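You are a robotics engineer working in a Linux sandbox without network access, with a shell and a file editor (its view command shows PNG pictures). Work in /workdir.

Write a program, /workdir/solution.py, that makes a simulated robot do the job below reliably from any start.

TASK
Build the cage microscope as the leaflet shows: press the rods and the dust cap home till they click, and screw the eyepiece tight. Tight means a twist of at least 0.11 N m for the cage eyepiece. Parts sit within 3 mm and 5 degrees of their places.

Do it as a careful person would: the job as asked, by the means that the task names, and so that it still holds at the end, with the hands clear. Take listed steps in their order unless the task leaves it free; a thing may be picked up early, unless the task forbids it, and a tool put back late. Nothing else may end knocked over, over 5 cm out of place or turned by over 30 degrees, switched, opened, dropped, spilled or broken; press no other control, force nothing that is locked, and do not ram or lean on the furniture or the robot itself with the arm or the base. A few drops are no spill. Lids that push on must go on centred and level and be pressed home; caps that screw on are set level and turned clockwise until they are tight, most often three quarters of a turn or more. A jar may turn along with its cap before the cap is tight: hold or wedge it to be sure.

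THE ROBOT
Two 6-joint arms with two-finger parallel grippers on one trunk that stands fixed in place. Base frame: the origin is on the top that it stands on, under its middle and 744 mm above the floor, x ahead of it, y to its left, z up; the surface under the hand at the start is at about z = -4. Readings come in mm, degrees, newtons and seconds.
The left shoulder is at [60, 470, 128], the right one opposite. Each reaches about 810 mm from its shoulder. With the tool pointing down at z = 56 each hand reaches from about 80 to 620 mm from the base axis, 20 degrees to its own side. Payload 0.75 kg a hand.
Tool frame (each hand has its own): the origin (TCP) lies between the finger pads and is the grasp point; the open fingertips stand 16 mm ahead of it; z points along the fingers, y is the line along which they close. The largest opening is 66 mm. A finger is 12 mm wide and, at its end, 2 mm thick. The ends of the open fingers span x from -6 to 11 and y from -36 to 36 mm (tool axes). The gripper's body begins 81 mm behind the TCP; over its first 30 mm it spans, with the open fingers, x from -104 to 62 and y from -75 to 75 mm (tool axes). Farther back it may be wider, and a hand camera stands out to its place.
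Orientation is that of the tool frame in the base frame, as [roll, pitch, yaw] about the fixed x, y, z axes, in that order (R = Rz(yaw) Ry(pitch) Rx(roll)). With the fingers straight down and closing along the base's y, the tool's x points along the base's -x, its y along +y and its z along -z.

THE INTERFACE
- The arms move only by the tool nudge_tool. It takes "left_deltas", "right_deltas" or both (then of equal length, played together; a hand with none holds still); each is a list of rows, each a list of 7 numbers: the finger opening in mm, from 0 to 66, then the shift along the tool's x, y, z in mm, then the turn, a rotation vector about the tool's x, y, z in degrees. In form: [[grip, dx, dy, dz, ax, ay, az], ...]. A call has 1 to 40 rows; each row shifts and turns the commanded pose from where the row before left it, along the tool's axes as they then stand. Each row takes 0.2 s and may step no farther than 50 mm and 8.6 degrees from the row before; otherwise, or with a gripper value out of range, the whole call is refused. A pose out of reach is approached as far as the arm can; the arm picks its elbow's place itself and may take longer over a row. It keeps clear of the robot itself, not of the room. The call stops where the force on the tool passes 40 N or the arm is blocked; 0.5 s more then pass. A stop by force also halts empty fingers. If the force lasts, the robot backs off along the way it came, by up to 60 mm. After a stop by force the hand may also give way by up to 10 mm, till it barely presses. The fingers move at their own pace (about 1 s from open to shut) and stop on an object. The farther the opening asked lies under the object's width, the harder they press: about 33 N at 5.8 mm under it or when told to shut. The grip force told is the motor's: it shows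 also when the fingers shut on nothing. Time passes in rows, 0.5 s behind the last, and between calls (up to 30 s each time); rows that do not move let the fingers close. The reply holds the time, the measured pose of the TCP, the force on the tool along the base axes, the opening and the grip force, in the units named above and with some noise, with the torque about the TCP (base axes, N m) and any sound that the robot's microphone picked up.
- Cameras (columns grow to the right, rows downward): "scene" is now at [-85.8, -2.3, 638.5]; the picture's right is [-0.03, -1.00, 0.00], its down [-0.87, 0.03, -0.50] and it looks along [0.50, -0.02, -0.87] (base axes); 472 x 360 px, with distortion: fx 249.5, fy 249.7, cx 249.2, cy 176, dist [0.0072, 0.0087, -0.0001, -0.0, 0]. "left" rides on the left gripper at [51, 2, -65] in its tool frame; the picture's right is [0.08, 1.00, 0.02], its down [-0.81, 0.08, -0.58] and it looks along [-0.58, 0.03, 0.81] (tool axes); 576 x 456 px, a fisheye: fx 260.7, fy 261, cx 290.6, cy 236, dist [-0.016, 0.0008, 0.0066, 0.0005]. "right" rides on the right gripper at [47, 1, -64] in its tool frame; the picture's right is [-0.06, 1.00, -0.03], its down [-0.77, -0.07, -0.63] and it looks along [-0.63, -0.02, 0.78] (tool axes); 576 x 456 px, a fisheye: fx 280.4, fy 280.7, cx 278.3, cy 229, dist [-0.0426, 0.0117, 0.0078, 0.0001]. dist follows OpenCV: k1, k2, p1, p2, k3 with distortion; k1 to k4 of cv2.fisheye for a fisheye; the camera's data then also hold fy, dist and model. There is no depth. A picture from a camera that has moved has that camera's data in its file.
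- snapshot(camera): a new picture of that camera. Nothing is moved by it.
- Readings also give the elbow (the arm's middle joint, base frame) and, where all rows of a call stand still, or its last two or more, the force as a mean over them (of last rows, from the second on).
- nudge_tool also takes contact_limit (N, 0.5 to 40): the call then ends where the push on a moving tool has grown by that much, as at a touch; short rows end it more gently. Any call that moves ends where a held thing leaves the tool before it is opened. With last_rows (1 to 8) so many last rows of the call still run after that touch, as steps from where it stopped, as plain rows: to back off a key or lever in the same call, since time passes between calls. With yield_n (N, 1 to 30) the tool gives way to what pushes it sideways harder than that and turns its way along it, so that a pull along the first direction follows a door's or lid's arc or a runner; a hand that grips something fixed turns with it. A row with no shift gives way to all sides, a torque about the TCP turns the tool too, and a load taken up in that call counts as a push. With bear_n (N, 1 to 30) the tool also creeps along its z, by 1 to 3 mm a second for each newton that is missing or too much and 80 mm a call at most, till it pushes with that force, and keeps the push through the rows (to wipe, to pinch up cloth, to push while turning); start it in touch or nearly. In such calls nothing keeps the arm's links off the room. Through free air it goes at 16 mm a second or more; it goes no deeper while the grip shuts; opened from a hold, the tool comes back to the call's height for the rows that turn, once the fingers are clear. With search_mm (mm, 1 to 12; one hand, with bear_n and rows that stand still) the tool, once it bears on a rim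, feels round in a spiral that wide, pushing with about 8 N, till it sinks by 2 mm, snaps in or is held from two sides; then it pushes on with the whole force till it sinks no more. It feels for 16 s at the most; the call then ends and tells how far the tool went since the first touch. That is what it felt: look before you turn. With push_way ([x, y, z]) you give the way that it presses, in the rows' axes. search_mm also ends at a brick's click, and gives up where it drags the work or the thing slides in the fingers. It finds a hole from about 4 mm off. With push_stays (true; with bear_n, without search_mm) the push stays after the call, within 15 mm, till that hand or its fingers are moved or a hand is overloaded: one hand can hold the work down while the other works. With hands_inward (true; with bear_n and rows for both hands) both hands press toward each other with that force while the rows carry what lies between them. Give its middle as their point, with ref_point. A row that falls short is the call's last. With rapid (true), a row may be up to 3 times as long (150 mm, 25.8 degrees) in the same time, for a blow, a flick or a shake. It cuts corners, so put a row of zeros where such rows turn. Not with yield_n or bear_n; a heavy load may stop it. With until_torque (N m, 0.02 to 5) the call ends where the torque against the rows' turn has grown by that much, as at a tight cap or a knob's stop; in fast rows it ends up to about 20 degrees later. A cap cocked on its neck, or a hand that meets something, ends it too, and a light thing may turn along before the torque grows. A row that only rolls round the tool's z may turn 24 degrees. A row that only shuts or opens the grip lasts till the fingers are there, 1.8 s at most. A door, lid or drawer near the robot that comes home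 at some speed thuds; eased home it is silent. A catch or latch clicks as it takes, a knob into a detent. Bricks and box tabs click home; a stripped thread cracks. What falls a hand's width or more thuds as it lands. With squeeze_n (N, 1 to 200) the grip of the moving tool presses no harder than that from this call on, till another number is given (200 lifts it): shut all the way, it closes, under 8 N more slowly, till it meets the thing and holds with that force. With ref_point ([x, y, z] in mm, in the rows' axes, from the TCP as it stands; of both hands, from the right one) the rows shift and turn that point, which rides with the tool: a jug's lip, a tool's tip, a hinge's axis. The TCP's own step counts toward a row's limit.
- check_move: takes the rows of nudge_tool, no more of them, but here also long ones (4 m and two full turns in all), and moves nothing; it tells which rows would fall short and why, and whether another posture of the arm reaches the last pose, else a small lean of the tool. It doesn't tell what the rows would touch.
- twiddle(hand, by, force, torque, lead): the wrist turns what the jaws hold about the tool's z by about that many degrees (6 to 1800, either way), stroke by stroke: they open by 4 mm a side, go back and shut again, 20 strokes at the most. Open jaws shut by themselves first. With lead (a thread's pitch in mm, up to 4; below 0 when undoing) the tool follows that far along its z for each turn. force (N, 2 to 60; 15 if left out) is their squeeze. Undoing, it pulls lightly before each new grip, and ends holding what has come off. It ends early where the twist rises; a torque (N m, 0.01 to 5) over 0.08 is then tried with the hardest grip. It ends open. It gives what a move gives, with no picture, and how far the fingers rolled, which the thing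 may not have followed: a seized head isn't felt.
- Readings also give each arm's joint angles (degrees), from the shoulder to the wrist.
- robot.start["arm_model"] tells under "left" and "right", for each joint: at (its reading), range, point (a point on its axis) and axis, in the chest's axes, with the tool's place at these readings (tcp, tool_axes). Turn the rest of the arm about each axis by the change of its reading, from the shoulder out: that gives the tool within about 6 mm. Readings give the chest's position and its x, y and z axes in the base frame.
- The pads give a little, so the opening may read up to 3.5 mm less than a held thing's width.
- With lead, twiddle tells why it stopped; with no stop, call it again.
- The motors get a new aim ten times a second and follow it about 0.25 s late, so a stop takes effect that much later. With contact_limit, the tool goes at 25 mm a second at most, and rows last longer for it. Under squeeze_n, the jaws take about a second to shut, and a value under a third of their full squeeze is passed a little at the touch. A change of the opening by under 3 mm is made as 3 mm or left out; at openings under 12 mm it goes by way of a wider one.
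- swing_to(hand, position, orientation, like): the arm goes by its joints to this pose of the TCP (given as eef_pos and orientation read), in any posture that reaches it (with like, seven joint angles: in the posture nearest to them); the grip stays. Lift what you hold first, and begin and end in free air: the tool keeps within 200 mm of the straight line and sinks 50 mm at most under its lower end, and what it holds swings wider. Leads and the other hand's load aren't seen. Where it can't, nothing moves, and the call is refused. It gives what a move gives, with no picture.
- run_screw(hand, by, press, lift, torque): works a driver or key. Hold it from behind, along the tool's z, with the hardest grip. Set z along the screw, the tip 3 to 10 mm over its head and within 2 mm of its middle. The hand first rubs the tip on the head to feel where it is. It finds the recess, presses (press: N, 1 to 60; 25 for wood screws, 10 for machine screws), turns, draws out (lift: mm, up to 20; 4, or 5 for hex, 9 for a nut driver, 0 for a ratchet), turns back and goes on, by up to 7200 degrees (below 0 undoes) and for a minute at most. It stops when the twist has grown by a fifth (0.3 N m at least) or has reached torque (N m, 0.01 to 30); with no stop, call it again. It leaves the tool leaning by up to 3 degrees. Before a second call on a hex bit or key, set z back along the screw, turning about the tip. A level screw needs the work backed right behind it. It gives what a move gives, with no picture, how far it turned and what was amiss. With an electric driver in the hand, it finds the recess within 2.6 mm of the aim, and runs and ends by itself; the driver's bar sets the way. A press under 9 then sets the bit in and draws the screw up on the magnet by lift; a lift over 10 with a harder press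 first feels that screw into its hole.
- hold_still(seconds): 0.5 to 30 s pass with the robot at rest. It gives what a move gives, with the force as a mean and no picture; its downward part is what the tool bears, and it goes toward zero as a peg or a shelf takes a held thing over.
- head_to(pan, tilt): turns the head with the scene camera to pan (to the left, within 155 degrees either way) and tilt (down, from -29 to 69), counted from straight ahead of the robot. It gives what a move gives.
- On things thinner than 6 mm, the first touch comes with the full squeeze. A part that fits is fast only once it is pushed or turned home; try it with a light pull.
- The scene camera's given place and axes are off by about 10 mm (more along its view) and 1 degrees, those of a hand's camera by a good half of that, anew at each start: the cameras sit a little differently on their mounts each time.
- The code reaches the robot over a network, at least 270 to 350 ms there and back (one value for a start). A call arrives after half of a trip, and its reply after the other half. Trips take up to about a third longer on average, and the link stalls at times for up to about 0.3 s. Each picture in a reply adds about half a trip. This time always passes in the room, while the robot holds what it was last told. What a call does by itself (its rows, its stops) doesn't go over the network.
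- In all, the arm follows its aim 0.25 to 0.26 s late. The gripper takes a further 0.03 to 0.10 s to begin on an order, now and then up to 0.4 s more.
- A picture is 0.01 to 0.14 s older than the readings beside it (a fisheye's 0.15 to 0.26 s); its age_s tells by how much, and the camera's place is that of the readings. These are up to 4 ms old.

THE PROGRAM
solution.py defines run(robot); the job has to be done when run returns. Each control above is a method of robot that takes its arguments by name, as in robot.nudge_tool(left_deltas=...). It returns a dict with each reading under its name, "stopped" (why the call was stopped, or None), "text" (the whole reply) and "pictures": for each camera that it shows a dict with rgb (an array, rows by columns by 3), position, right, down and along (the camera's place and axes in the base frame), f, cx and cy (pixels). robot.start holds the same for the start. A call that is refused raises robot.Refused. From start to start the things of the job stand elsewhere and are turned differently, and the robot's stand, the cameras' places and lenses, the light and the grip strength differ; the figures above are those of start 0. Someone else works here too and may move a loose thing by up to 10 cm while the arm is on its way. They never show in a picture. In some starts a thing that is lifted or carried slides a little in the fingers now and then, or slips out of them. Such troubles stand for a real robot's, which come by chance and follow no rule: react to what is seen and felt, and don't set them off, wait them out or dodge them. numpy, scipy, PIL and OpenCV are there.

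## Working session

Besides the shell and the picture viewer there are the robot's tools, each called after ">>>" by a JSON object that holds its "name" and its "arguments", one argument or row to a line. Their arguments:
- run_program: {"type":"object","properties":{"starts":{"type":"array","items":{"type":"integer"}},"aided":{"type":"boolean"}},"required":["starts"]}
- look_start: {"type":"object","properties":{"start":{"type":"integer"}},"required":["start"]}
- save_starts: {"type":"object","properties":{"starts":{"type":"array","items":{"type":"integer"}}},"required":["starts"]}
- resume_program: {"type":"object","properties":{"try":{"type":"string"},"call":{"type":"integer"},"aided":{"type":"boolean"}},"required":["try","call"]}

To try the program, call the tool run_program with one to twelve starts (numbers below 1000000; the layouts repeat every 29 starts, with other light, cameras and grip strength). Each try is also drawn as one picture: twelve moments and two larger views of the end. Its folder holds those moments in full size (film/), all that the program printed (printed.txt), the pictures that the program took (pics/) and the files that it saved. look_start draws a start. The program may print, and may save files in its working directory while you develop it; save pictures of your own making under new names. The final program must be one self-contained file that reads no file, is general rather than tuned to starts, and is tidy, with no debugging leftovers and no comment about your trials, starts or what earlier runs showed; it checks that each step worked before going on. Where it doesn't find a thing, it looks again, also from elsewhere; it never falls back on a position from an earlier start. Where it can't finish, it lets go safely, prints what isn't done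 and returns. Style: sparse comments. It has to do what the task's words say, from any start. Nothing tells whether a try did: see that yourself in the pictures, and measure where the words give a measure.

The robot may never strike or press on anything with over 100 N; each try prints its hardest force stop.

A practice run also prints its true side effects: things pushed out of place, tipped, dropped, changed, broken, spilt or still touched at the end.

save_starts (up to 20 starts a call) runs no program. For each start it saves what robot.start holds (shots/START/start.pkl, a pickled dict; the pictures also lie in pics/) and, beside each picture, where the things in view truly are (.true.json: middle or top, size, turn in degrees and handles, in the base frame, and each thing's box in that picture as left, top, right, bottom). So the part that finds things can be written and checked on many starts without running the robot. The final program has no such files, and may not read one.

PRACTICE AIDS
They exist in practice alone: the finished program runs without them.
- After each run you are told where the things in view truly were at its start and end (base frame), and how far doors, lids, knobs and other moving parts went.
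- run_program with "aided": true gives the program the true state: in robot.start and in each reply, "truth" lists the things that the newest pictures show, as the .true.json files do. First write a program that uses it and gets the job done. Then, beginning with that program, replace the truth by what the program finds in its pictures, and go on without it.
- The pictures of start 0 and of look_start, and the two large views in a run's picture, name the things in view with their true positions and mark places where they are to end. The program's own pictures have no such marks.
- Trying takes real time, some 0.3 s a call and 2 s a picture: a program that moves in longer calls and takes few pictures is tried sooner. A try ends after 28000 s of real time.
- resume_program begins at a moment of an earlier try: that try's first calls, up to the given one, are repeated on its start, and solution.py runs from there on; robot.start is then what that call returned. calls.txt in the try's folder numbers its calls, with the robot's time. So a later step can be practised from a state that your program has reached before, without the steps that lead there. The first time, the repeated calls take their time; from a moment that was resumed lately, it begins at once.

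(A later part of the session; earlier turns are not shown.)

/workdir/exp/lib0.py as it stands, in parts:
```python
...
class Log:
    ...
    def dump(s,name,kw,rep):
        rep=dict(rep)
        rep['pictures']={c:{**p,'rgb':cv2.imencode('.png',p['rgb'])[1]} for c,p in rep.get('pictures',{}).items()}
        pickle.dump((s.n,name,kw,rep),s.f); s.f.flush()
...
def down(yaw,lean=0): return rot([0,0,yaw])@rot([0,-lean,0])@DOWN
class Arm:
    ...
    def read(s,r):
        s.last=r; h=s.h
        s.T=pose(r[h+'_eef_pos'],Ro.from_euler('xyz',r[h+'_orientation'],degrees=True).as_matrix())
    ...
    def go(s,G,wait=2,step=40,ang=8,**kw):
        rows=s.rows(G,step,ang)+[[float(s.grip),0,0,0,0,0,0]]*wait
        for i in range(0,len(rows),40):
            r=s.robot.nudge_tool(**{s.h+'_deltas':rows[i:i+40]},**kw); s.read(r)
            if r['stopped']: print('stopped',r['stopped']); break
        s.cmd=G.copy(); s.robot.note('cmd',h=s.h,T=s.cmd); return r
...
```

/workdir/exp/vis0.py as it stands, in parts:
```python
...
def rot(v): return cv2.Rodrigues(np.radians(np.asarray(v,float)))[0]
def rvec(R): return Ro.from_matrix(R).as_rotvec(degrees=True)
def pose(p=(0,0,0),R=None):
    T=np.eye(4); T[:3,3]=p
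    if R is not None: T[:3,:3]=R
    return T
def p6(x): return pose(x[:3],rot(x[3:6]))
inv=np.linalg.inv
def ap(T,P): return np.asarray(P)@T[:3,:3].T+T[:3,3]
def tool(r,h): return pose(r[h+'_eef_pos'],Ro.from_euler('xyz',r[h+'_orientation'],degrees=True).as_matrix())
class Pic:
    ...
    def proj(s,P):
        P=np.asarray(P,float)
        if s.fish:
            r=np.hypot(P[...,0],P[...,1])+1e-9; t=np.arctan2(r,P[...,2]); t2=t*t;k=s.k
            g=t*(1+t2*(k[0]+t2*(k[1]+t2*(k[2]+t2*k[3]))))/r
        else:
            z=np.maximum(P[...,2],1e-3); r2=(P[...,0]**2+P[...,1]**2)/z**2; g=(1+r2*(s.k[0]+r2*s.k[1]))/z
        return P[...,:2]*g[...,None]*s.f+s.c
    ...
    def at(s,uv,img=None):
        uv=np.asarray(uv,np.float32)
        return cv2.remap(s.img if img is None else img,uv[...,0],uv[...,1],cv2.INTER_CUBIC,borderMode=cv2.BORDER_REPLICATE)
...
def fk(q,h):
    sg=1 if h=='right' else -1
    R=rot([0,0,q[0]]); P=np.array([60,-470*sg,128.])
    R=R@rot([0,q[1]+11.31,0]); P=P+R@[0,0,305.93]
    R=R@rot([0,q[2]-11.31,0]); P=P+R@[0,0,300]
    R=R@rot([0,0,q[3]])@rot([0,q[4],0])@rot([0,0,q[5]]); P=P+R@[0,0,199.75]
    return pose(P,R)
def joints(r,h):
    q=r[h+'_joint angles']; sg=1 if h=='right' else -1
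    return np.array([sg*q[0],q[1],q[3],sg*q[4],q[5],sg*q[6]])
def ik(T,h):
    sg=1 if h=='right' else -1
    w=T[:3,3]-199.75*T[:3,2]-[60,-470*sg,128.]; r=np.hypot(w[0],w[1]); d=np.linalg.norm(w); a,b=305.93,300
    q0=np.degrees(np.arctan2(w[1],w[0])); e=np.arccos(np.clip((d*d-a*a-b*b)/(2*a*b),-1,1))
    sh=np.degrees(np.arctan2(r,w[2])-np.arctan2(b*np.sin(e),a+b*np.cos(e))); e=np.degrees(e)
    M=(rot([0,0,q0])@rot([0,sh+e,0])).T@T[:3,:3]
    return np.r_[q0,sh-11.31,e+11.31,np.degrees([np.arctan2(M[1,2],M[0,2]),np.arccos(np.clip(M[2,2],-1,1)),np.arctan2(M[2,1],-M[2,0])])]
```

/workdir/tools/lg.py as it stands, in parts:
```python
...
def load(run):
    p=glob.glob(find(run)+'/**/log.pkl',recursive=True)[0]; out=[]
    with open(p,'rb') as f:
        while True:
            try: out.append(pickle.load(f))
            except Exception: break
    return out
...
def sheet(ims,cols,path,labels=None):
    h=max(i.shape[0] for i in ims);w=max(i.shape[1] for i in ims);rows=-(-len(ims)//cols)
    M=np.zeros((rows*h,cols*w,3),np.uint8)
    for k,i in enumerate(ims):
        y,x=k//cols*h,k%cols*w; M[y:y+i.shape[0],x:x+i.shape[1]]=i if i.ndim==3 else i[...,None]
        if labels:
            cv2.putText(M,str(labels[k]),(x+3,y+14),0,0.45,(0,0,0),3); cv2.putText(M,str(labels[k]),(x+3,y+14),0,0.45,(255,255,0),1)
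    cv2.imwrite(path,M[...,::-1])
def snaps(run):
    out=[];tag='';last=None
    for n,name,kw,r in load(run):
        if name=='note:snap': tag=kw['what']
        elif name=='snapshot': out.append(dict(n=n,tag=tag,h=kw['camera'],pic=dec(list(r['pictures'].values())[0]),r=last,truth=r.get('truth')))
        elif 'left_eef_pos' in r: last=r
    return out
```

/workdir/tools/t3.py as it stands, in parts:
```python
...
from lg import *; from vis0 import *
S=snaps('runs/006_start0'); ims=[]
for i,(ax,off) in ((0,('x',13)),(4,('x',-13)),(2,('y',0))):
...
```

View /workdir/v/a.png

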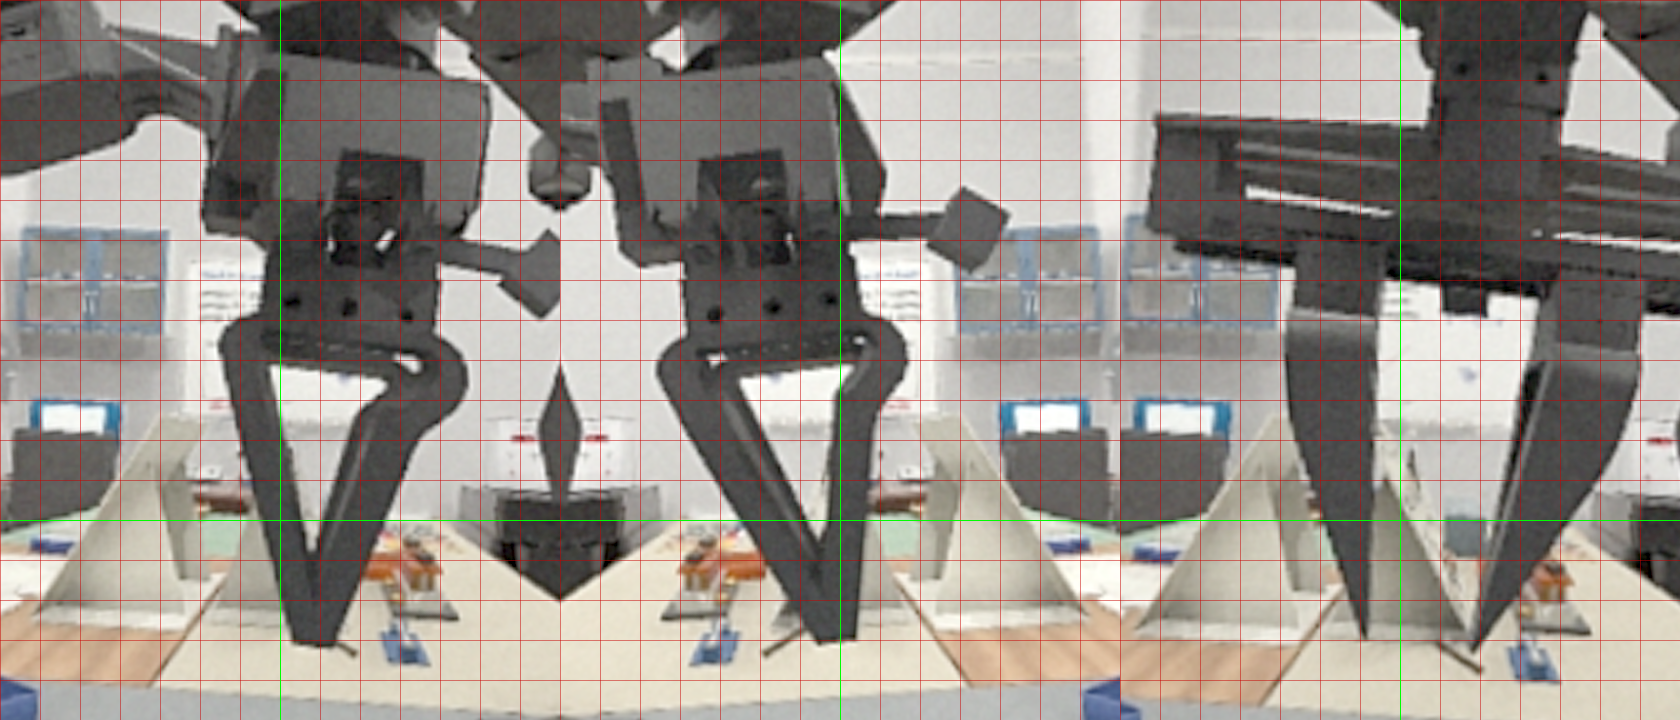

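```bash
cd /workdir; cat >> exp/vis0.py <<'E'
def circ(r,z,n=32,c=(0,0)):
    a=np.arange(n)*2*np.pi/n
    return np.c_[c[0]+r*np.cos(a),c[1]+r*np.sin(a),a*0+z],np.c_[-np.sin(a),np.cos(a),a*0]
def rect(a,b,z,n=14):
    t=np.linspace(-.92,.92,n);o=t*0+1
    P=np.vstack([np.c_[a*o,b*t],np.c_[-a*t,b*o],np.c_[-a*o,-b*t],np.c_[a*t,-b*o]])
    D=np.repeat([[0,1,0],[-1,0,0],[0,-1,0],[1,0,0]],n,0)
    return np.c_[P,np.full(len(P),z)],D.astype(float)
def cat(L): return np.vstack([a for a,b in L]),np.vstack([b for a,b in L])
def normals(pic,T,P,D):
    uv=pic.proj(ap(T,P)); t=pic.proj(ap(T,P+.1*D))-uv; t/=np.linalg.norm(t,axis=1)[:,None]+1e-9
    return uv,np.c_[t[:,1],-t[:,0]]
def edges(pic,T,P,D,rng,mask=None):
    uv,n=normals(pic,T,P,D); s=np.arange(-rng-1,rng+1.01,.25); t=np.c_[-n[:,1],n[:,0]]
    pr=sum(pic.at(uv[:,None]+n[:,None]*s[None,:,None]+k*t[:,None]) for k in (-1,0,1))/3
    g=np.linalg.norm(pr[:,4:]-pr[:,:-4],axis=2); s=s[2:-2]
    k=np.argmax(g[:,1:-1]*np.exp(-.5*(s[1:-1]/rng)**2),1)+1; i=np.arange(len(k))
    a,b,c=g[i,k-1],g[i,k],g[i,k+1]; off=s[k]+np.clip(.25*(a-c)/(2*(a-2*b+c)-1e-6),-.5,.5)
    ok=(b>4)&(abs(off)<rng)&(uv>3).all(1)&(uv<[572,452]).all(1)
    if mask is not None: ok&=mask[np.clip(uv[:,1].astype(int),0,455),np.clip(uv[:,0].astype(int),0,575)]
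    return uv+n*off[:,None],n,ok
E
cat > tools/t4.py <<'E'
import sys; sys.path[:0]=['tools','exp']
from lg import *; from vis0 import *
def base(g):
    W,p,r,R=g
    return cat([rect(W,W,0),circ(R,0,32)]+[circ(r,0,12,(a*p,b*p)) for a in(-1,1) for b in(-1,1)])
out={}
for run in ('runs/006_start0','runs/006_start29'):
  S=[s for s in snaps(run) if s['tag']=='cal']
  for h in ('right','left'):
    Q=[s for s in S if s['h']==h]; mx=np.percentile([s['pic']['rgb'].max(2) for s in Q],60,axis=0); mask=cv2.erode((mx>85).astype(np.uint8),np.ones((11,11)))>0
    g=[62,21.3,3.7,13.5]; B=pose([292,-13,21],rot([0,0,78])); ims=[];rec=[]
    for s in Q:
        pic=Pic(s['pic']); T=inv(pic.T)@B; P,D=base(g)
        gx=cv2.Sobel(pic.img,-1,1,0,ksize=5)/128;gy=cv2.Sobel(pic.img,-1,0,1,ksize=5)/128
        best=(-1,)
        for dz in range(-20,21,4):
          for da in (-6,-3,0,3,6):
            T1=T@pose([0,0,dz],rot([0,0,da])); uv,n=normals(pic,T1,P,D)
            G=np.mgrid[-30:31:1.5,-30:31:1.5,0:1].reshape(3,-1).T
            U=pic.proj(ap(T1,P[None,::2]+G[:,None])); Ui=np.clip(U+.5,0,[575,455]).astype(int)
            a=gx[Ui[...,1],Ui[...,0]]*n[::2,0,None]+gy[Ui[...,1],Ui[...,0]]*n[::2,1,None]
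            sc=(np.minimum(np.linalg.norm(a,axis=2),8)*mask[Ui[...,1],Ui[...,0]]).sum(1); k=sc.argmax()
            if sc[k]>best[0]: best=(sc[k],T1@pose(G[k]))
        T=best[1]
        for rng in (6,4,3,2,2):
            E,n,ok=edges(pic,T,P,D,rng,mask)
            r=least_squares(lambda x:((pic.proj(ap(T@p6(x),P))-E)*n).sum(1)[ok],np.zeros(6),loss='soft_l1',f_scale=.5); T=T@p6(r.x)
        rec.append((pic,T,E,n,ok,s))
        im=pic.rgb.copy()
        for u in pic.proj(ap(T,P))[ok]: cv2.circle(im,tuple(int(v*16) for v in u),12,(255,0,0),-1,shift=4)
        ims.append(im[:300,100:480])
    sheet(ims[:12],4,f'v/a.png')
    N=len(rec)
    def res(x):
        P,D=base(np.r_[62,x[:3]])
        return np.concatenate([((pic.proj(ap(T@p6(x[3+6*i:9+6*i]),P))-E)*n).sum(1)[ok] for i,(pic,T,E,n,ok,s) in enumerate(rec)])
    r=least_squares(res,np.r_[g[1:],np.zeros(6*N)],loss='cauchy',f_scale=.3,max_nfev=15)
    print(run,h,r.x[:3].round(2),np.median(abs(r.fun)).round(3),flush=True)
    out[run,h]=[dict(CB=T@p6(r.x[3+6*i:9+6*i]),cam=pic.T,r={k:v for k,v in s['r'].items() if k!='pictures'}) for i,(pic,T,E,n,ok,s) in enumerate(rec)]
pickle.dump(out,open('v/cal.pkl','wb'))
E
time python3 tools/t4.py
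```

```text
runs/006_start0 right [20.74  3.21 13.55] 0.105
runs/006_start0 left [20.69  2.93 13.3 ] 0.097
runs/006_start29 right [20.73  3.   13.45] 0.118
runs/006_start29 left [20.69  2.73 13.12] 0.109
real	1m41.900s
user	1m49.996s
sys	0m0.224s
```

View /workdir/v/a.png

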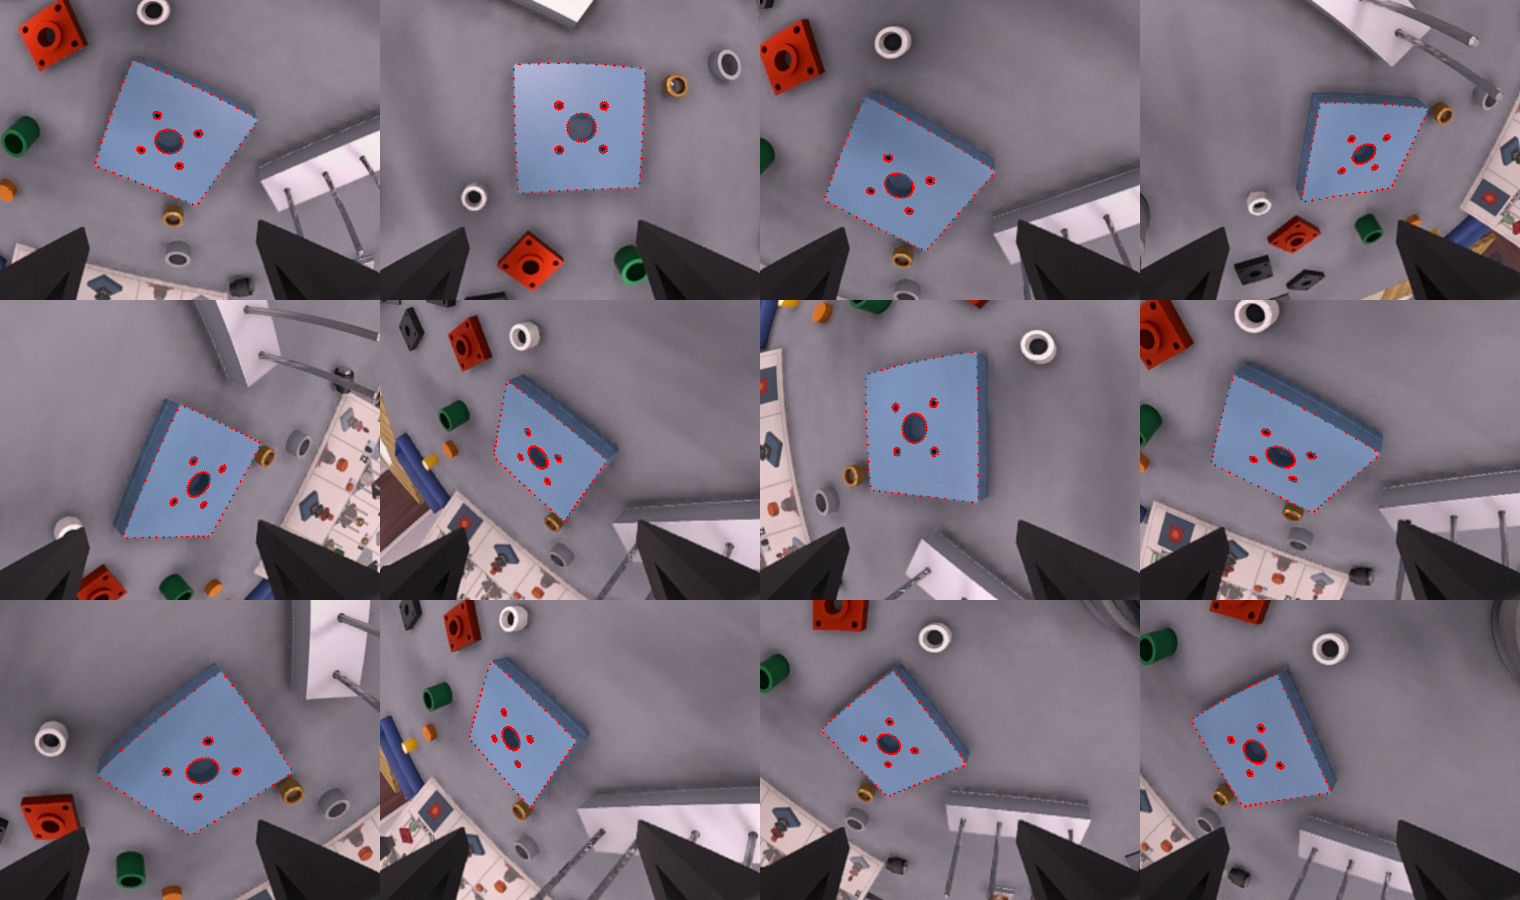

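```bash
cd /workdir; cat > tools/t5.py <<'E'
import sys; sys.path[:0]=['tools','exp']
from lg import *; from vis0 import *
np.set_printoptions(suppress=True,precision=2,linewidth=200)
out=pickle.load(open('v/cal.pkl','rb'))
B=pose([292,-13,21],rot([0,0,78]))
def grav(q):
    a=np.sin(np.radians(q[1]+11.31));b=np.sin(np.radians(q[1]+q[2])); 
    R=rot([0,q[1]+q[2],0]); ax3=R[:,2]; R=R@rot([0,0,q[3]]); ax4=R[:,1]; z=(R@rot([0,q[4],0]))[:,2]; m=np.cross(z,[0,0,-1])
    return np.array([0,a*1.3+b*.75+m[1]*.15,b+m[1]*.2,m@ax3,m@ax4,0])
for (run,h),L in out.items():
    M=[inv(tool(d['r'],h))@d['cam'] for d in L]; M0=pose(np.mean([m[:3,3] for m in M],0),Ro.from_matrix([m[:3,:3] for m in M]).mean().as_matrix())
    print('\n',run,h,'mount scatter',np.std([m[:3,3] for m in M],0),np.std([rvec(m[:3,:3]@M0[:3,:3].T) for m in M],0))
    Q=np.array([ik(d['cam']@inv(M0),h) for d in L]); print(' ik-joints',np.std(Q-[joints(d['r'],h) for d in L],0))
    E=np.array([np.r_[(B@inv(d['CB']))[:3,3]-d['cam'][:3,3],rvec((B@inv(d['CB']))[:3,:3]@d['cam'][:3,:3].T)] for d in L]); print(' raw',E.mean(0),E.std(0))
    G=np.array([grav(q) for q in Q])
    for name,free in (('offsets',list(range(13))),('off+base',list(range(19))),('off+base+grav',list(range(19))+[20,21,22,23])):
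        def res(y,full=False):
            x=np.zeros(25); x[free]=y; o=[]
            for q,g,d in zip(Q,G,L):
                C=fk(q+x[:6]+g*x[19:25],h)@pose(x[6:9])@M0@pose(R=rot(x[9:12])); CB=d['CB'].copy(); CB[:3,3]*=1+x[12]/100
                e=inv(B@p6(x[13:19]))@C@CB; o.append(np.r_[e[:3,3],rvec(e[:3,:3])*2])
            return np.array(o)/[1,1,1,2,2,2] if full else np.r_[np.ravel(o),x*.05,x[13:19]*.5]
        r=least_squares(res,np.zeros(len(free)),loss='soft_l1'); e=res(r.x,True)
        print(' ',name,'rms',e.std(0),'\n      q',r.x[:6],'cam',r.x[6:12],'rest',r.x[12:])
E
python3 tools/t5.py
```

```text
 runs/006_start0 right mount scatter [0.13 0.13 0.18] [0.04 0.05 0.03]
 ik-joints [0.03 0.13 0.25 0.03 0.15 0.04]
 raw [-7.08 12.83  1.76  0.08 -4.79  1.66] [4.42 5.   3.52 0.64 0.43 1.34]
  offsets rms [0.6  0.49 0.36 0.32 0.33 0.11] 
      q [ 2.1   0.43  0.06 -3.84 -2.88  2.36] cam [-3.31  5.03 -5.37 -0.46  1.03 -1.47] rest [0.05]
  off+base rms [0.23 0.29 0.24 0.15 0.16 0.07] 
      q [ 2.1   0.47 -0.03 -3.67 -3.01  1.7 ] cam [-4.14  4.65 -4.44 -0.3   1.26 -1.81] rest [-0.21  0.84 -0.33 -0.19  0.43 -0.06  1.22]
  off+base+grav rms [0.21 0.3  0.22 0.15 0.14 0.06] 
      q [ 2.09  0.25  0.51 -3.67 -3.    1.7 ] cam [-4.18  4.66 -4.76 -0.3   1.26 -1.81] rest [-0.26 -0.11 -0.09  0.05  0.45  0.02  1.21  0.07 -0.34  0.02 -0.19]

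 runs/006_start0 left mount scatter [0.14 0.11 0.16] [0.04 0.03 0.03]
 ik-joints [0.03 0.04 0.08 0.05 0.06 0.06]
 raw [ 0.11  3.99 -0.75 -0.52  3.22  1.64] [2.61 2.85 3.07 0.58 0.15 0.63]
  offsets rms [0.32 0.34 0.5  0.15 0.12 0.06] 
      q [ 1.32 -0.59  0.8  -3.58 -0.12 -0.47] cam [ 2.23 -1.31  0.72 -0.07 -0.63  0.54] rest [-0.63]
  off+base rms [0.15 0.2  0.21 0.09 0.11 0.05] 
      q [ 1.31 -0.27  0.47 -3.59 -0.13 -0.8 ] cam [ 2.38 -1.73 -0.28 -0.06 -0.57  0.64] rest [ 0.   -1.78 -1.13 -0.91  0.1   0.01  0.32]
  off+base+grav rms [0.14 0.19 0.21 0.08 0.1  0.05] 
      q [ 1.29 -0.45  0.59 -3.56 -0.07 -0.83] cam [ 2.43 -1.75 -1.38 -0.07 -0.57  0.64] rest [ 0.06 -0.87 -0.59 -0.21  0.09 -0.07  0.34  0.09 -0.01 -0.03 -0.17]

 runs/006_start29 right mount scatter [0.18 0.17 0.22] [0.07 0.08 0.05]
 ik-joints [0.03 0.09 0.19 0.08 0.11 0.07]
 raw [-9.11 10.68  1.02  0.05 -4.7   1.51] [3.1  2.36 2.75 0.76 0.45 1.37]
  offsets rms [0.56 0.52 0.3  0.31 0.3  0.1 ] 
      q [ 2.1   0.4   0.08 -3.83 -2.86  0.65] cam [ 1.08  0.77 -5.36 -0.52 -0.2  -0.04] rest [0.15]
  off+base rms [0.23 0.31 0.2  0.17 0.17 0.07] 
      q [ 2.11  0.36  0.03 -3.68 -3.01  0.02] cam [ 0.37  0.34 -4.28 -0.4  -0.05 -0.32] rest [-0.09  0.95 -0.35  0.15  0.36 -0.16  1.11]
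  off+base+grav rms [0.23 0.31 0.2  0.17 0.16 0.07] 
      q [ 2.1   0.17  0.44 -3.68 -3.01  0.03] cam [ 0.32  0.34 -4.15 -0.4  -0.05 -0.32] rest [-0.14  0.2  -0.17  0.04  0.39 -0.1   1.09  0.06 -0.22  0.1  -0.12]

 runs/006_start29 left mount scatter [0.15 0.15 0.12] [0.04 0.03 0.03]
 ik-joints [0.03 0.04 0.06 0.05 0.06 0.04]
 raw [-3.95  8.06  3.58 -0.85  3.35  2.16] [3.2  3.8  2.86 0.5  0.21 0.59]
  offsets rms [0.31 0.35 0.55 0.16 0.11 0.07] 
      q [ 1.35 -0.54  0.76 -3.61 -0.1   0.94] cam [ 5.73  2.54 -6.51 -0.02  0.27 -1.25] rest [-0.41]
  off+base rms [0.19 0.22 0.31 0.11 0.1  0.06] 
      q [ 1.34 -0.22  0.42 -3.65 -0.09  0.58] cam [ 5.82  2.14 -7.68  0.02  0.35 -1.18] rest [ 0.2  -1.57 -1.01 -0.84  0.17  0.04  0.38]
  off+base+grav rms [0.19 0.21 0.31 0.1  0.1  0.05] 
      q [ 1.34 -0.44  0.35 -3.64 -0.05  0.56] cam [ 5.89  2.12 -8.67  0.01  0.35 -1.17] rest [ 0.28 -0.75 -0.5  -0.2   0.17 -0.02  0.39  0.11  0.19 -0.03 -0.15]
```

```bash
cd /workdir; cat > tools/t6.py <<'E'
exec(open('tools/t5.py').read().split('for (run,h)')[0])
def fk2(q,h,x):
    sg=1 if h=='right' else -1
    T=pose([60,-470*sg,128.])@p6(x[0])@pose(R=rot([0,0,q[0]]))@p6(x[1])@pose(R=rot([0,q[1]+11.31,0]))@pose([0,0,305.93])@p6(x[2])@pose(R=rot([0,q[2]-11.31,0]))@pose([0,0,300])
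    return T@p6(x[3])@pose(R=rot([0,0,q[3]]))@p6(x[4])@pose(R=rot([0,q[4],0]))@p6(x[5])@pose(R=rot([0,0,q[5]]))@pose([0,0,199.75])
names=[f'q{i}' for i in range(6)]+[f'cam{i}' for i in range(6)]+['s']+[f'B{i}' for i in range(6)]
for k in ('grav','gain','sgng','dir','sin','cos','sin2','cos2'): names+=[f'{k}_{i}' for i in range(6)]
n0=len(names); names+=[f'L{i}{c}' for i in range(6) for c in 'xyzabc']
for (run,h),L in list(out.items())[:3]:
    M=[inv(tool(d['r'],h))@d['cam'] for d in L]; M0=pose(np.mean([m[:3,3] for m in M],0),Ro.from_matrix([m[:3,:3] for m in M]).mean().as_matrix())
    Q=np.array([ik(d['cam']@inv(M0),h) for d in L]); G=np.array([grav(q) for q in Q]); dQ=np.sign(np.vstack([Q[:1]*0,np.diff(Q,axis=0)]))
    F=np.stack([G,np.radians(Q-Q.mean(0)),np.sign(G),dQ,np.sin(np.radians(Q)),np.cos(np.radians(Q)),np.sin(np.radians(2*Q)),np.cos(np.radians(2*Q))],1)
    free=list(range(16))+[18]; print(run,h)
    def res(x):
        o=[]
        for q,f,d in zip(Q,F,L):
            C=fk2(q+x[:6]+(f*x[19:n0].reshape(-1,6)).sum(0),h,x[n0:].reshape(6,6))@pose(x[6:9])@M0@pose(R=rot(x[9:12])); CB=d['CB'].copy(); CB[:3,3]*=1+x[12]/100
            e=inv(B@p6(x[13:19]))@C@CB; o.append(np.r_[e[:3,3],rvec(e[:3,:3])*2])
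        return np.r_[np.ravel(o),x*.05,x[13:19]*.8]
    x=np.zeros(len(names))
    for it in range(3):
        r0=res(x); J=np.array([(res(x+1e-4*e)-r0)/1e-4 for e in np.eye(len(x))]).T
        x[free]-=np.linalg.lstsq(J[:,free],r0)[0]
    r0=res(x)
    for it in range(6):
        c=[]
        for k in range(len(x)):
            if k in free: continue
            y=np.linalg.lstsq(J[:,free+[k]],-r0)[0]; c.append((np.sum((r0+J[:,free+[k]]@y)**2),k,y[-1]))
        c.sort(); print('  ',[(names[k],round(float(v),1),round(float(y),2)) for v,k,y in c[:4]]); free.append(c[0][1])
    y=np.linalg.lstsq(J[:,free],-r0)[0]; print('  ',(r0+J[:,free]@y)[:6*len(L)].reshape(-1,6).std(0),(x[free]+y))
E
python3 tools/t6.py
```

```text
runs/006_start0 right
   [('B3', 16.4, 0.44), ('L0b', 16.6, -0.48), ('L0a', 19.1, -0.75), ('L4y', 19.7, 1.77)]
   [('L2a', 14.2, 0.09), ('L4a', 14.4, -0.09), ('L3a', 14.7, -0.08), ('L2c', 15.0, 0.13)]
   [('sin2_1', 13.4, 0.07), ('grav_4', 13.5, -0.18), ('grav_1', 13.5, 0.08), ('grav_2', 13.5, -0.45)]
   [('grav_4', 12.8, -0.16), ('sgng_3', 12.8, 0.03), ('L5x', 13.0, 0.78), ('L2z', 13.0, -0.5)]
   [('L4x', 12.2, 0.87), ('L3b', 12.2, -0.19), ('L3x', 12.2, 0.97), ('L5x', 12.4, 0.76)]
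   [('sgng_3', 11.9, 0.03), ('grav_2', 11.9, -0.31), ('L0x', 11.9, -1.63), ('L5x', 11.9, 0.58)]
   [0.2  0.17 0.2  0.3  0.29 0.11] [ 2.09  0.48 -0.08 -3.69 -2.84  1.77 -4.18  4.64 -5.47 -0.31  1.26 -1.83 -0.23  0.18 -0.17  0.02  1.08  0.52  0.1   0.03 -0.3   0.9   0.03]
runs/006_start0 left
   [('L0y', 7.5, 2.72), ('L0x', 7.9, -5.1), ('gain_2', 8.3, -0.13), ('cos_2', 8.3, 0.14)]
   [('grav_4', 7.1, -0.12), ('L0b', 7.1, -0.11), ('L3a', 7.1, -0.06), ('L2y', 7.2, -0.65)]
   [('L4x', 6.5, 0.6), ('gain_3', 6.5, 0.14), ('sin_3', 6.5, 0.16), ('cos2_3', 6.6, -0.09)]
   [('L3a', 6.3, -0.04), ('sin_3', 6.3, 0.1), ('gain_3', 6.3, 0.09), ('L4a', 6.3, -0.03)]
   [('sin2_3', 6.1, 0.07), ('sin_3', 6.2, 0.11), ('grav_3', 6.2, -0.11), ('gain_3', 6.2, 0.09)]
   [('sin2_4', 6.0, -0.04), ('dir_3', 6.1, -0.01), ('dir_0', 6.1, 0.01), ('sin_4', 6.1, -0.08)]
   [0.12 0.18 0.2  0.17 0.2  0.11] [ 1.18 -0.3   0.49 -3.55 -0.12 -0.82  2.45 -1.77 -1.42 -0.07 -0.58  0.68  0.07 -0.01  0.02 -0.08  0.2   2.2  -0.19  0.55 -0.05  0.06 -0.04]
runs/006_start29 right
   [('B3', 17.8, 0.39), ('L0b', 18.1, -0.42), ('L0a', 18.2, -0.74), ('L4y', 20.7, 1.52)]
   [('L2a', 15.7, 0.09), ('L3a', 16.2, -0.08), ('L4a', 16.2, -0.08), ('L2c', 16.5, 0.13)]
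   [('gain_2', 14.7, -0.08), ('cos_2', 14.7, 0.09), ('gain_4', 14.9, 0.08), ('cos_4', 14.9, -0.09)]
   [('L0a', 14.0, -0.39), ('cos2_3', 14.1, 0.11), ('cos_3', 14.1, 0.38), ('grav_3', 14.3, 0.11)]
   [('cos2_3', 13.5, 0.1), ('cos_3', 13.5, 0.36), ('L1y', 13.6, -0.78), ('L2y', 13.6, -0.78)]
   [('L1y', 13.1, -0.8), ('L2y', 13.1, -0.8), ('L3y', 13.1, -0.8), ('L2z', 13.3, -0.32)]
   [0.22 0.21 0.16 0.33 0.31 0.12] [ 2.21 -0.04  0.21 -3.75 -3.01  0.01  0.24  0.31 -4.31 -0.39 -0.05 -0.32 -0.24  0.01 -0.14 -0.07  1.15  0.31  0.11 -0.08 -0.39  0.1  -0.8 ]
```

```bash
cd /workdir; cat > tools/t7.py <<'E'
import sys; sys.path[:0]=['tools','exp']
from lg import *; from vis0 import *
np.set_printoptions(suppress=True,precision=2,linewidth=200,sign=' ',floatmode='fixed')
for run in ('runs/006_start0','runs/006_start29'):
  D={'left':[],'right':[]};prev={}
  for n,name,kw,r in load(run):
    if name=='nudge_tool': last=r
    if name=='note:cmd':
        h=kw['h']; qc=ik(kw['T'],h); q=ik(tool(last,h),h)
        if h in prev: D[h].append(np.r_[q-qc,qc-prev[h],q])
        prev[h]=qc
  for h in D:
    A=np.array(D[h])[-37:-1]; print(run,h)
    for j in range(6):
        p=A[:,6+j]>1;m=A[:,6+j]<-1
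        print('  ',j,'up %.2f (%.2f)  down %.2f (%.2f)'%(A[p,j].mean(),A[p,j].std(),A[m,j].mean(),A[m,j].std()))
print(np.array(D['right'])[-20:,:15])
E
python3 tools/t7.py
```

```text
runs/006_start0 left
   0 up -15.43 (9.26)  down -12.60 (6.44)
   1 up -9.70 (13.11)  down -3.52 (11.67)
   2 up 12.10 (16.73)  down 22.13 (18.72)
   3 up 18.33 (12.64)  down 22.23 (18.63)
   4 up -15.66 (16.63)  down -7.13 (18.44)
   5 up -53.30 (13.14)  down -59.32 (25.23)
runs/006_start0 right
   0 up -9.83 (11.20)  down 1.51 (7.18)
   1 up 6.33 (15.05)  down 12.73 (16.91)
   2 up -32.59 (29.95)  down -9.18 (25.41)
   3 up -12.24 (15.70)  down 11.75 (19.91)
   4 up -1.93 (21.48)  down 24.04 (24.71)
   5 up 78.64 (51.43)  down 79.93 (64.76)
runs/006_start29 left
   0 up -15.38 (9.18)  down -12.57 (6.41)
   1 up -9.61 (13.07)  down -3.56 (11.57)
   2 up 12.17 (16.63)  down 21.99 (18.71)
   3 up 18.42 (12.76)  down 22.31 (18.54)
   4 up -15.72 (16.67)  down -7.39 (18.38)
   5 up -52.97 (12.96)  down -59.04 (25.13)
runs/006_start29 right
   0 up -10.00 (11.50)  down 1.21 (7.27)
   1 up 6.46 (14.94)  down 12.74 (16.98)
   2 up -32.89 (30.17)  down -9.35 (25.42)
   3 up -11.89 (15.97)  down 12.03 (20.53)
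   4 up -1.82 (21.51)  down 24.22 (24.69)
   5 up 78.33 (51.24)  down 79.69 (64.74)
[[  -1.25   12.91  -23.96   -4.66   23.72   46.29   27.09   11.49   -8.81  -50.39   -3.33  -76.20   72.61   19.57   81.43]
 [   3.53   -0.49   -1.00  -18.18   -0.51   64.92  -15.11    6.76   -3.22   28.71   -1.09  120.70   62.28   12.92  101.17]
 [   1.65  -10.72   15.42   -5.23  -22.18   50.80   -7.42    6.88  -10.40   14.95   15.21 -156.62   52.97    9.58  107.18]
 [   1.50  -11.95   17.88   -2.00  -23.76   46.86   -1.18   -4.10   -4.29   -0.73   11.34   85.34   51.65    4.25  105.35]
 [ -10.31    7.69  -19.00    9.94   13.63   36.65   21.45   13.90  -15.91  -36.89    8.30  -78.09   61.29   37.79   52.57]
 [  -4.96    6.28  -12.97    0.22   11.30   43.76   -3.19  -12.71   17.05    3.68  -17.77   13.98   63.44   23.67   75.64]
 [  -2.90   -4.11    4.67    0.07   -5.74   46.72   -8.90    0.32   -8.05   14.16   12.67  -43.83   56.61   13.60   85.23]
 [  -5.83   23.03  -40.96    3.85   31.33   32.01   24.10  -12.72   21.38  -34.39  -15.09  148.61   77.79   28.02   60.98]
 [ -10.31   18.85  -38.89    7.36   24.28   33.83   -6.57   18.78  -29.75   13.55   23.16   61.52   66.73   42.61   33.30]
 [   7.52   17.19  -48.06  -20.32   35.08  270.80  -20.80    6.82    1.19   33.43   -3.92 -213.22   63.76   47.78   25.32]
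 [   5.24   39.20  -85.47  -26.41   79.83  189.59    2.17  -22.11   37.59    6.24  -44.90   81.57   63.65   47.67   25.50]
 [ -18.86   30.23  -62.56   25.50   37.48  157.17   11.76   -0.75  -26.87  -29.67   43.56  -50.65   51.30   37.96   21.55]
 [  -2.02   39.81  -82.10    4.04   59.67  177.92  -14.46   -7.18   14.62   18.29  -18.58  -18.85   53.68   40.35   16.63]
 [ -33.13   -2.05    1.74   55.85   -3.66  128.45   16.30   23.90  -29.39  -24.54   27.68   24.71   38.88   22.40   71.08]
 [ -13.48   46.38  -94.27   16.29   70.74  150.59   -7.82  -23.81   41.56   15.55  -44.27   83.74   50.71   47.02   16.63]
 [  -1.76  -30.94   42.80    0.59  -51.23  154.22  -10.84   31.64  -50.09   18.20   49.62  -36.32   51.58    1.33  103.61]
 [ -18.95   12.93  -32.59   41.69   28.76  127.85   13.35  -15.55   35.46  -30.11  -38.40  -71.60   47.75   29.67   63.68]
 [   3.01   -2.80   -8.88  -18.74    3.65  176.16  -12.73    4.02   -4.38   35.63    2.56   49.77   56.98   17.95   83.02]
 [ -36.59   12.05  -22.53   48.87   10.29   89.19   24.72   -0.86  -15.45  -43.96   26.27  119.29   42.10   31.95   53.92]
 [  42.93   46.83  -44.37   29.70   -5.42  175.20  -78.68  -36.60   25.06   19.53   13.66  -85.78   42.93   30.12   57.14]]
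```

```bash
cd /workdir; cat > exp/e3.py <<'E'
def run(robot):
    np.set_printoptions(suppress=True,precision=3,linewidth=200,sign=' ',floatmode='fixed')
    robot=Log(robot); L=Arm(robot,'left'); R=Arm(robot,'right'); h='right'
    def swing(A,T):
        r=robot.swing_to(hand=A.h,position=T[:3,3].tolist(),orientation=Ro.from_matrix(T[:3,:3]).as_euler('xyz',degrees=True).tolist()); A.read(r); A.cmd=T.copy(); return r
    def show(tag):
        print(tag,R.last['time_s'],ik(R.T,h)-q0,ik(R.cmd,h)-ik(R.T,h),R.last.get('right_mean force'),R.last['right_wrist_torque'],R.last['stopped'])
    swing(L,pose([330,470,260],down(0)))
    T0=pose([420,-120,90],down(45)); q0=ik(T0,h)
    r=swing(R,T0); show('swing'); print([k for k in r if k not in robot.start])
    R.go(T0); show('zero')
    for d in ([1,0,0],[5,0,0],[0,0,0]):
        swing(R,pose(d)@T0); show('swing'+str(d))
    for sgn in (1,-1):
        for a in [.2,.3,.4]+list(np.arange(.43,.8,.03))+[1,1.2,1.4,1.6,2,3]:
            R.go(fk(q0+sgn*a*np.array([1,1,-1,2,2,2]),h),wait=2); show('a%.2f'%(sgn*a))
        R.read(robot.hold_still(seconds=3)); show('hold')
        R.go(T0); show('back')
    rng=np.random.default_rng(0)
    for i in range(12):
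        R.go(fk(q0+rng.uniform(-3,3,6),h),wait=2); show('rand')
    R.go(pose([420,-120,35],down(45))); show('low')
    def show2(tag,r):
        R.read(r); print(tag,r['time_s'],r['right_eef_pos'],r['right_orientation'],r['right_contact_force'],r['stopped'],{k:r[k] for k in r if k not in robot.start and 'left' not in k and 'allow' not in k})
    show2('low',R.last)
    show2('touch',robot.nudge_tool(right_deltas=[[66,0,0,2,0,0,0]]*20,contact_limit=6))
    show2('zero',robot.nudge_tool(right_deltas=[[66,0,0,0,0,0,0]]*3))
    for i in range(6): show2('push2',robot.nudge_tool(right_deltas=[[66,0,0,2,0,0,0],[66,0,0,0,0,0,0],[66,0,0,0,0,0,0]]))
    show2('up30',robot.nudge_tool(right_deltas=[[66,0,0,-30,0,0,0]]+[[66,0,0,0,0,0,0]]*3))
    show2('down30',robot.nudge_tool(right_deltas=[[66,0,0,3,0,0,0]]*10+[[66,0,0,0,0,0,0]]*3))
    show2('up30',robot.nudge_tool(right_deltas=[[66,0,0,-30,0,0,0]]+[[66,0,0,0,0,0,0]]*3))
    show2('bear',robot.nudge_tool(right_deltas=[[66,0,0,0,0,0,0]]*20,bear_n=10))
    show2('zero',robot.nudge_tool(right_deltas=[[66,0,0,0,0,0,0]]*3))
    show2('up30',robot.nudge_tool(right_deltas=[[66,0,0,-30,0,0,0]]+[[66,0,0,0,0,0,0]]*3))
E
cat exp/lib0.py exp/vis0.py exp/e3.py > solution.py
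```

```text
(no output)
```

>>> {"name": "run_program", "arguments": {
  "starts": [0],
  "aided": true
}}

```text
start 0: the program ran to its end; ended at 131 s after 81 calls; force stops 0; side effects: none; picture: runs/007_start0/film.png
truly, at the start (base frame, mm): cage base middle [292.0, -13.0, 9.0], turned 78.0 degrees; lamp puck middle [513.0, -328.0, 12.0], turned 165.0 degrees; cage plate middle [130.0, -213.0, 3.0], turned 85.0 degrees; target cell middle [173.0, -55.0, 6.0], turned 25.0 degrees; short spacer tube middle [480.0, 37.0, 7.0], turned -81.0 degrees; cage plate middle [209.0, -318.0, 3.0], turned 131.0 degrees; objective cell middle [404.0, 14.0, 6.0], turned -140.0 degrees; long spacer tube middle [324.0, -186.0, 13.0], turned -116.0 degrees; head plate middle [206.0, -151.0, 5.0], turned 122.0 degrees; cage rod middle [205.0, 215.0, 67.0], turned -163.0 degrees; cage rod middle [239.0, 184.0, 67.0], turned 69.0 degrees; cage rod middle [274.0, 153.0, 67.0], turned 59.0 degrees; cage rod middle [309.0, 122.0, 67.0], turned 88.0 degrees; cage eyepiece middle [534.0, 163.0, 12.0], turned -51.0 degrees; dust cap middle [428.0, -236.0, 4.0], turned 103.0 degrees; rod stand middle [257.0, 168.0, 11.0], turned -132.0 degrees
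truly, at the end (base frame, mm): cage base middle [292.0, -13.0, 9.0], turned 78.0 degrees; lamp puck middle [513.0, -328.0, 12.0], turned 165.0 degrees; cage plate middle [130.0, -213.0, 3.0], turned 85.0 degrees; target cell middle [173.0, -55.0, 6.0], turned 25.0 degrees; short spacer tube middle [480.0, 37.0, 7.0], turned -81.0 degrees; cage plate middle [209.0, -318.0, 3.0], turned 131.0 degrees; objective cell middle [404.0, 14.0, 6.0], turned -140.0 degrees; long spacer tube middle [324.0, -186.0, 13.0], turned -116.0 degrees; head plate middle [206.0, -151.0, 5.0], turned 122.0 degrees; cage rod middle [205.0, 215.0, 67.0], turned -163.0 degrees; cage rod middle [239.0, 184.0, 67.0], turned 69.0 degrees; cage rod middle [274.0, 153.0, 67.0], turned 59.0 degrees; cage rod middle [309.0, 122.0, 67.0], turned 88.0 degrees; cage eyepiece middle [534.0, 163.0, 12.0], turned -51.0 degrees; dust cap middle [428.0, -236.0, 4.0], turned 103.0 degrees; expander lens middle [334.0, 463.0, 42.0], turned -82.0 degrees
664  0.607 -1.056  0.825] [ 0.366 -1.528 -0.791 -0.125 -0.152  0.207] [-1.71, -2.44, -2.51] [0.05, -0.05, 0.09] None
rand 101.5 [-1.657  3.285 -0.753 -2.084  0.613  2.252] [-0.146 -0.632 -0.057 -0.283  0.162  0.311] [-0.42, 0.12, 1.6] [0.11, 0.04, -0.03] None
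low 103.1 [-0.274  3.973  4.981 -0.115 -8.155  0.266] [ 0.274 -0.707  0.262  0.115 -0.354 -0.266] [0.99, 0.98, 2.21] [-0.08, 0.0, -0.05] None
low 103.1 [421.2, -122.7, 30.1] [-179.9, -0.8, -135.5] [1.6, 0.4, 2.3] None {'right_mean force': [0.99, 0.98, 2.21]}
touch 105.9 [421.1, -122.6, 16.7] [-180.0, -0.9, -135.4] [2.2, 1.1, 3.3] stopped in row 10 (right hand): the force on the tool changed by as much as was asked; the commanded pose now lies on the row's line, as far along as the tool got {'stopped in row 10 (right hand)': "the force on the tool changed by as much as was asked; the commanded pose now lies on the row's line, as far along as the tool got"}
zero 107.4 [421.1, -122.6, 16.7] [-180.0, -0.9, -135.4] [1.1, 0.2, 1.9] None {'right_mean force': [1.91, 0.78, 3.3]}
push2 108.9 [421.1, -122.6, 16.7] [-180.0, -0.9, -135.4] [0.8, 0.5, 3.4] None {'right_mean force': [1.42, 0.32, 3.7]}
push2 110.3 [421.1, -122.6, 16.7] [-180.0, -0.9, -135.4] [1.5, -0.2, 4.0] None {'right_mean force': [0.75, 0.3, 4.42]}
push2 111.8 [421.1, -122.5, 16.7] [-180.0, -0.8, -135.3] [-0.4, -1.7, 7.3] None {'right_mean force': [-1.06, -1.43, 6.15]}
push2 113.2 [421.2, -122.4, 16.7] [-180.0, -0.8, -135.2] [-2.1, -3.3, 7.8] None {'right_mean force': [-1.39, -1.89, 8.44]}
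push2 114.6 [421.2, -122.3, 16.6] [-180.0, -0.7, -135.2] [-1.1, -1.5, 12.5] None {'right_mean force': [-0.63, -1.65, 13.12]}
push2 116.0 [421.2, -122.2, 16.6] [-180.0, -0.7, -135.1] [-2.8, -3.6, 14.7] None {'right_mean force': [-2.73, -3.22, 14.34]}
up30 117.7 [418.3, -125.6, 23.4] [180.0, -2.4, -135.2] [0.2, 0.5, -3.6] None {'right_mean force': [-0.78, -0.7, -3.24]}
down30 121.1 [423.0, -120.7, 16.8] [180.0, -0.1, -135.3] [-3.1, -3.5, 9.5] None {'right_mean force': [-2.99, -3.07, 9.8]}
up30 122.8 [418.4, -125.3, 22.9] [-180.0, -2.4, -135.3] [-1.1, -0.1, -3.8] None {'right_mean force': [-0.52, -0.59, -2.94]}
bear 127.6 [423.2, -120.0, 16.8] [-180.0, 0.1, -135.3] [0.8, 0.1, 10.0] None {'right_mean force': [0.3, -0.22, 8.48]}
zero 129.0 [423.2, -120.0, 16.8] [-180.0, 0.1, -135.3] [-0.4, -0.8, 12.0] None {'right_mean force': [0.34, -0.81, 11.06]}
up30 130.6 [418.7, -125.0, 23.8] [180.0, -2.4, -135.4] [0.0, 1.1, -3.7] None {'right_mean force': [-0.48, -0.35, -3.3]}
```

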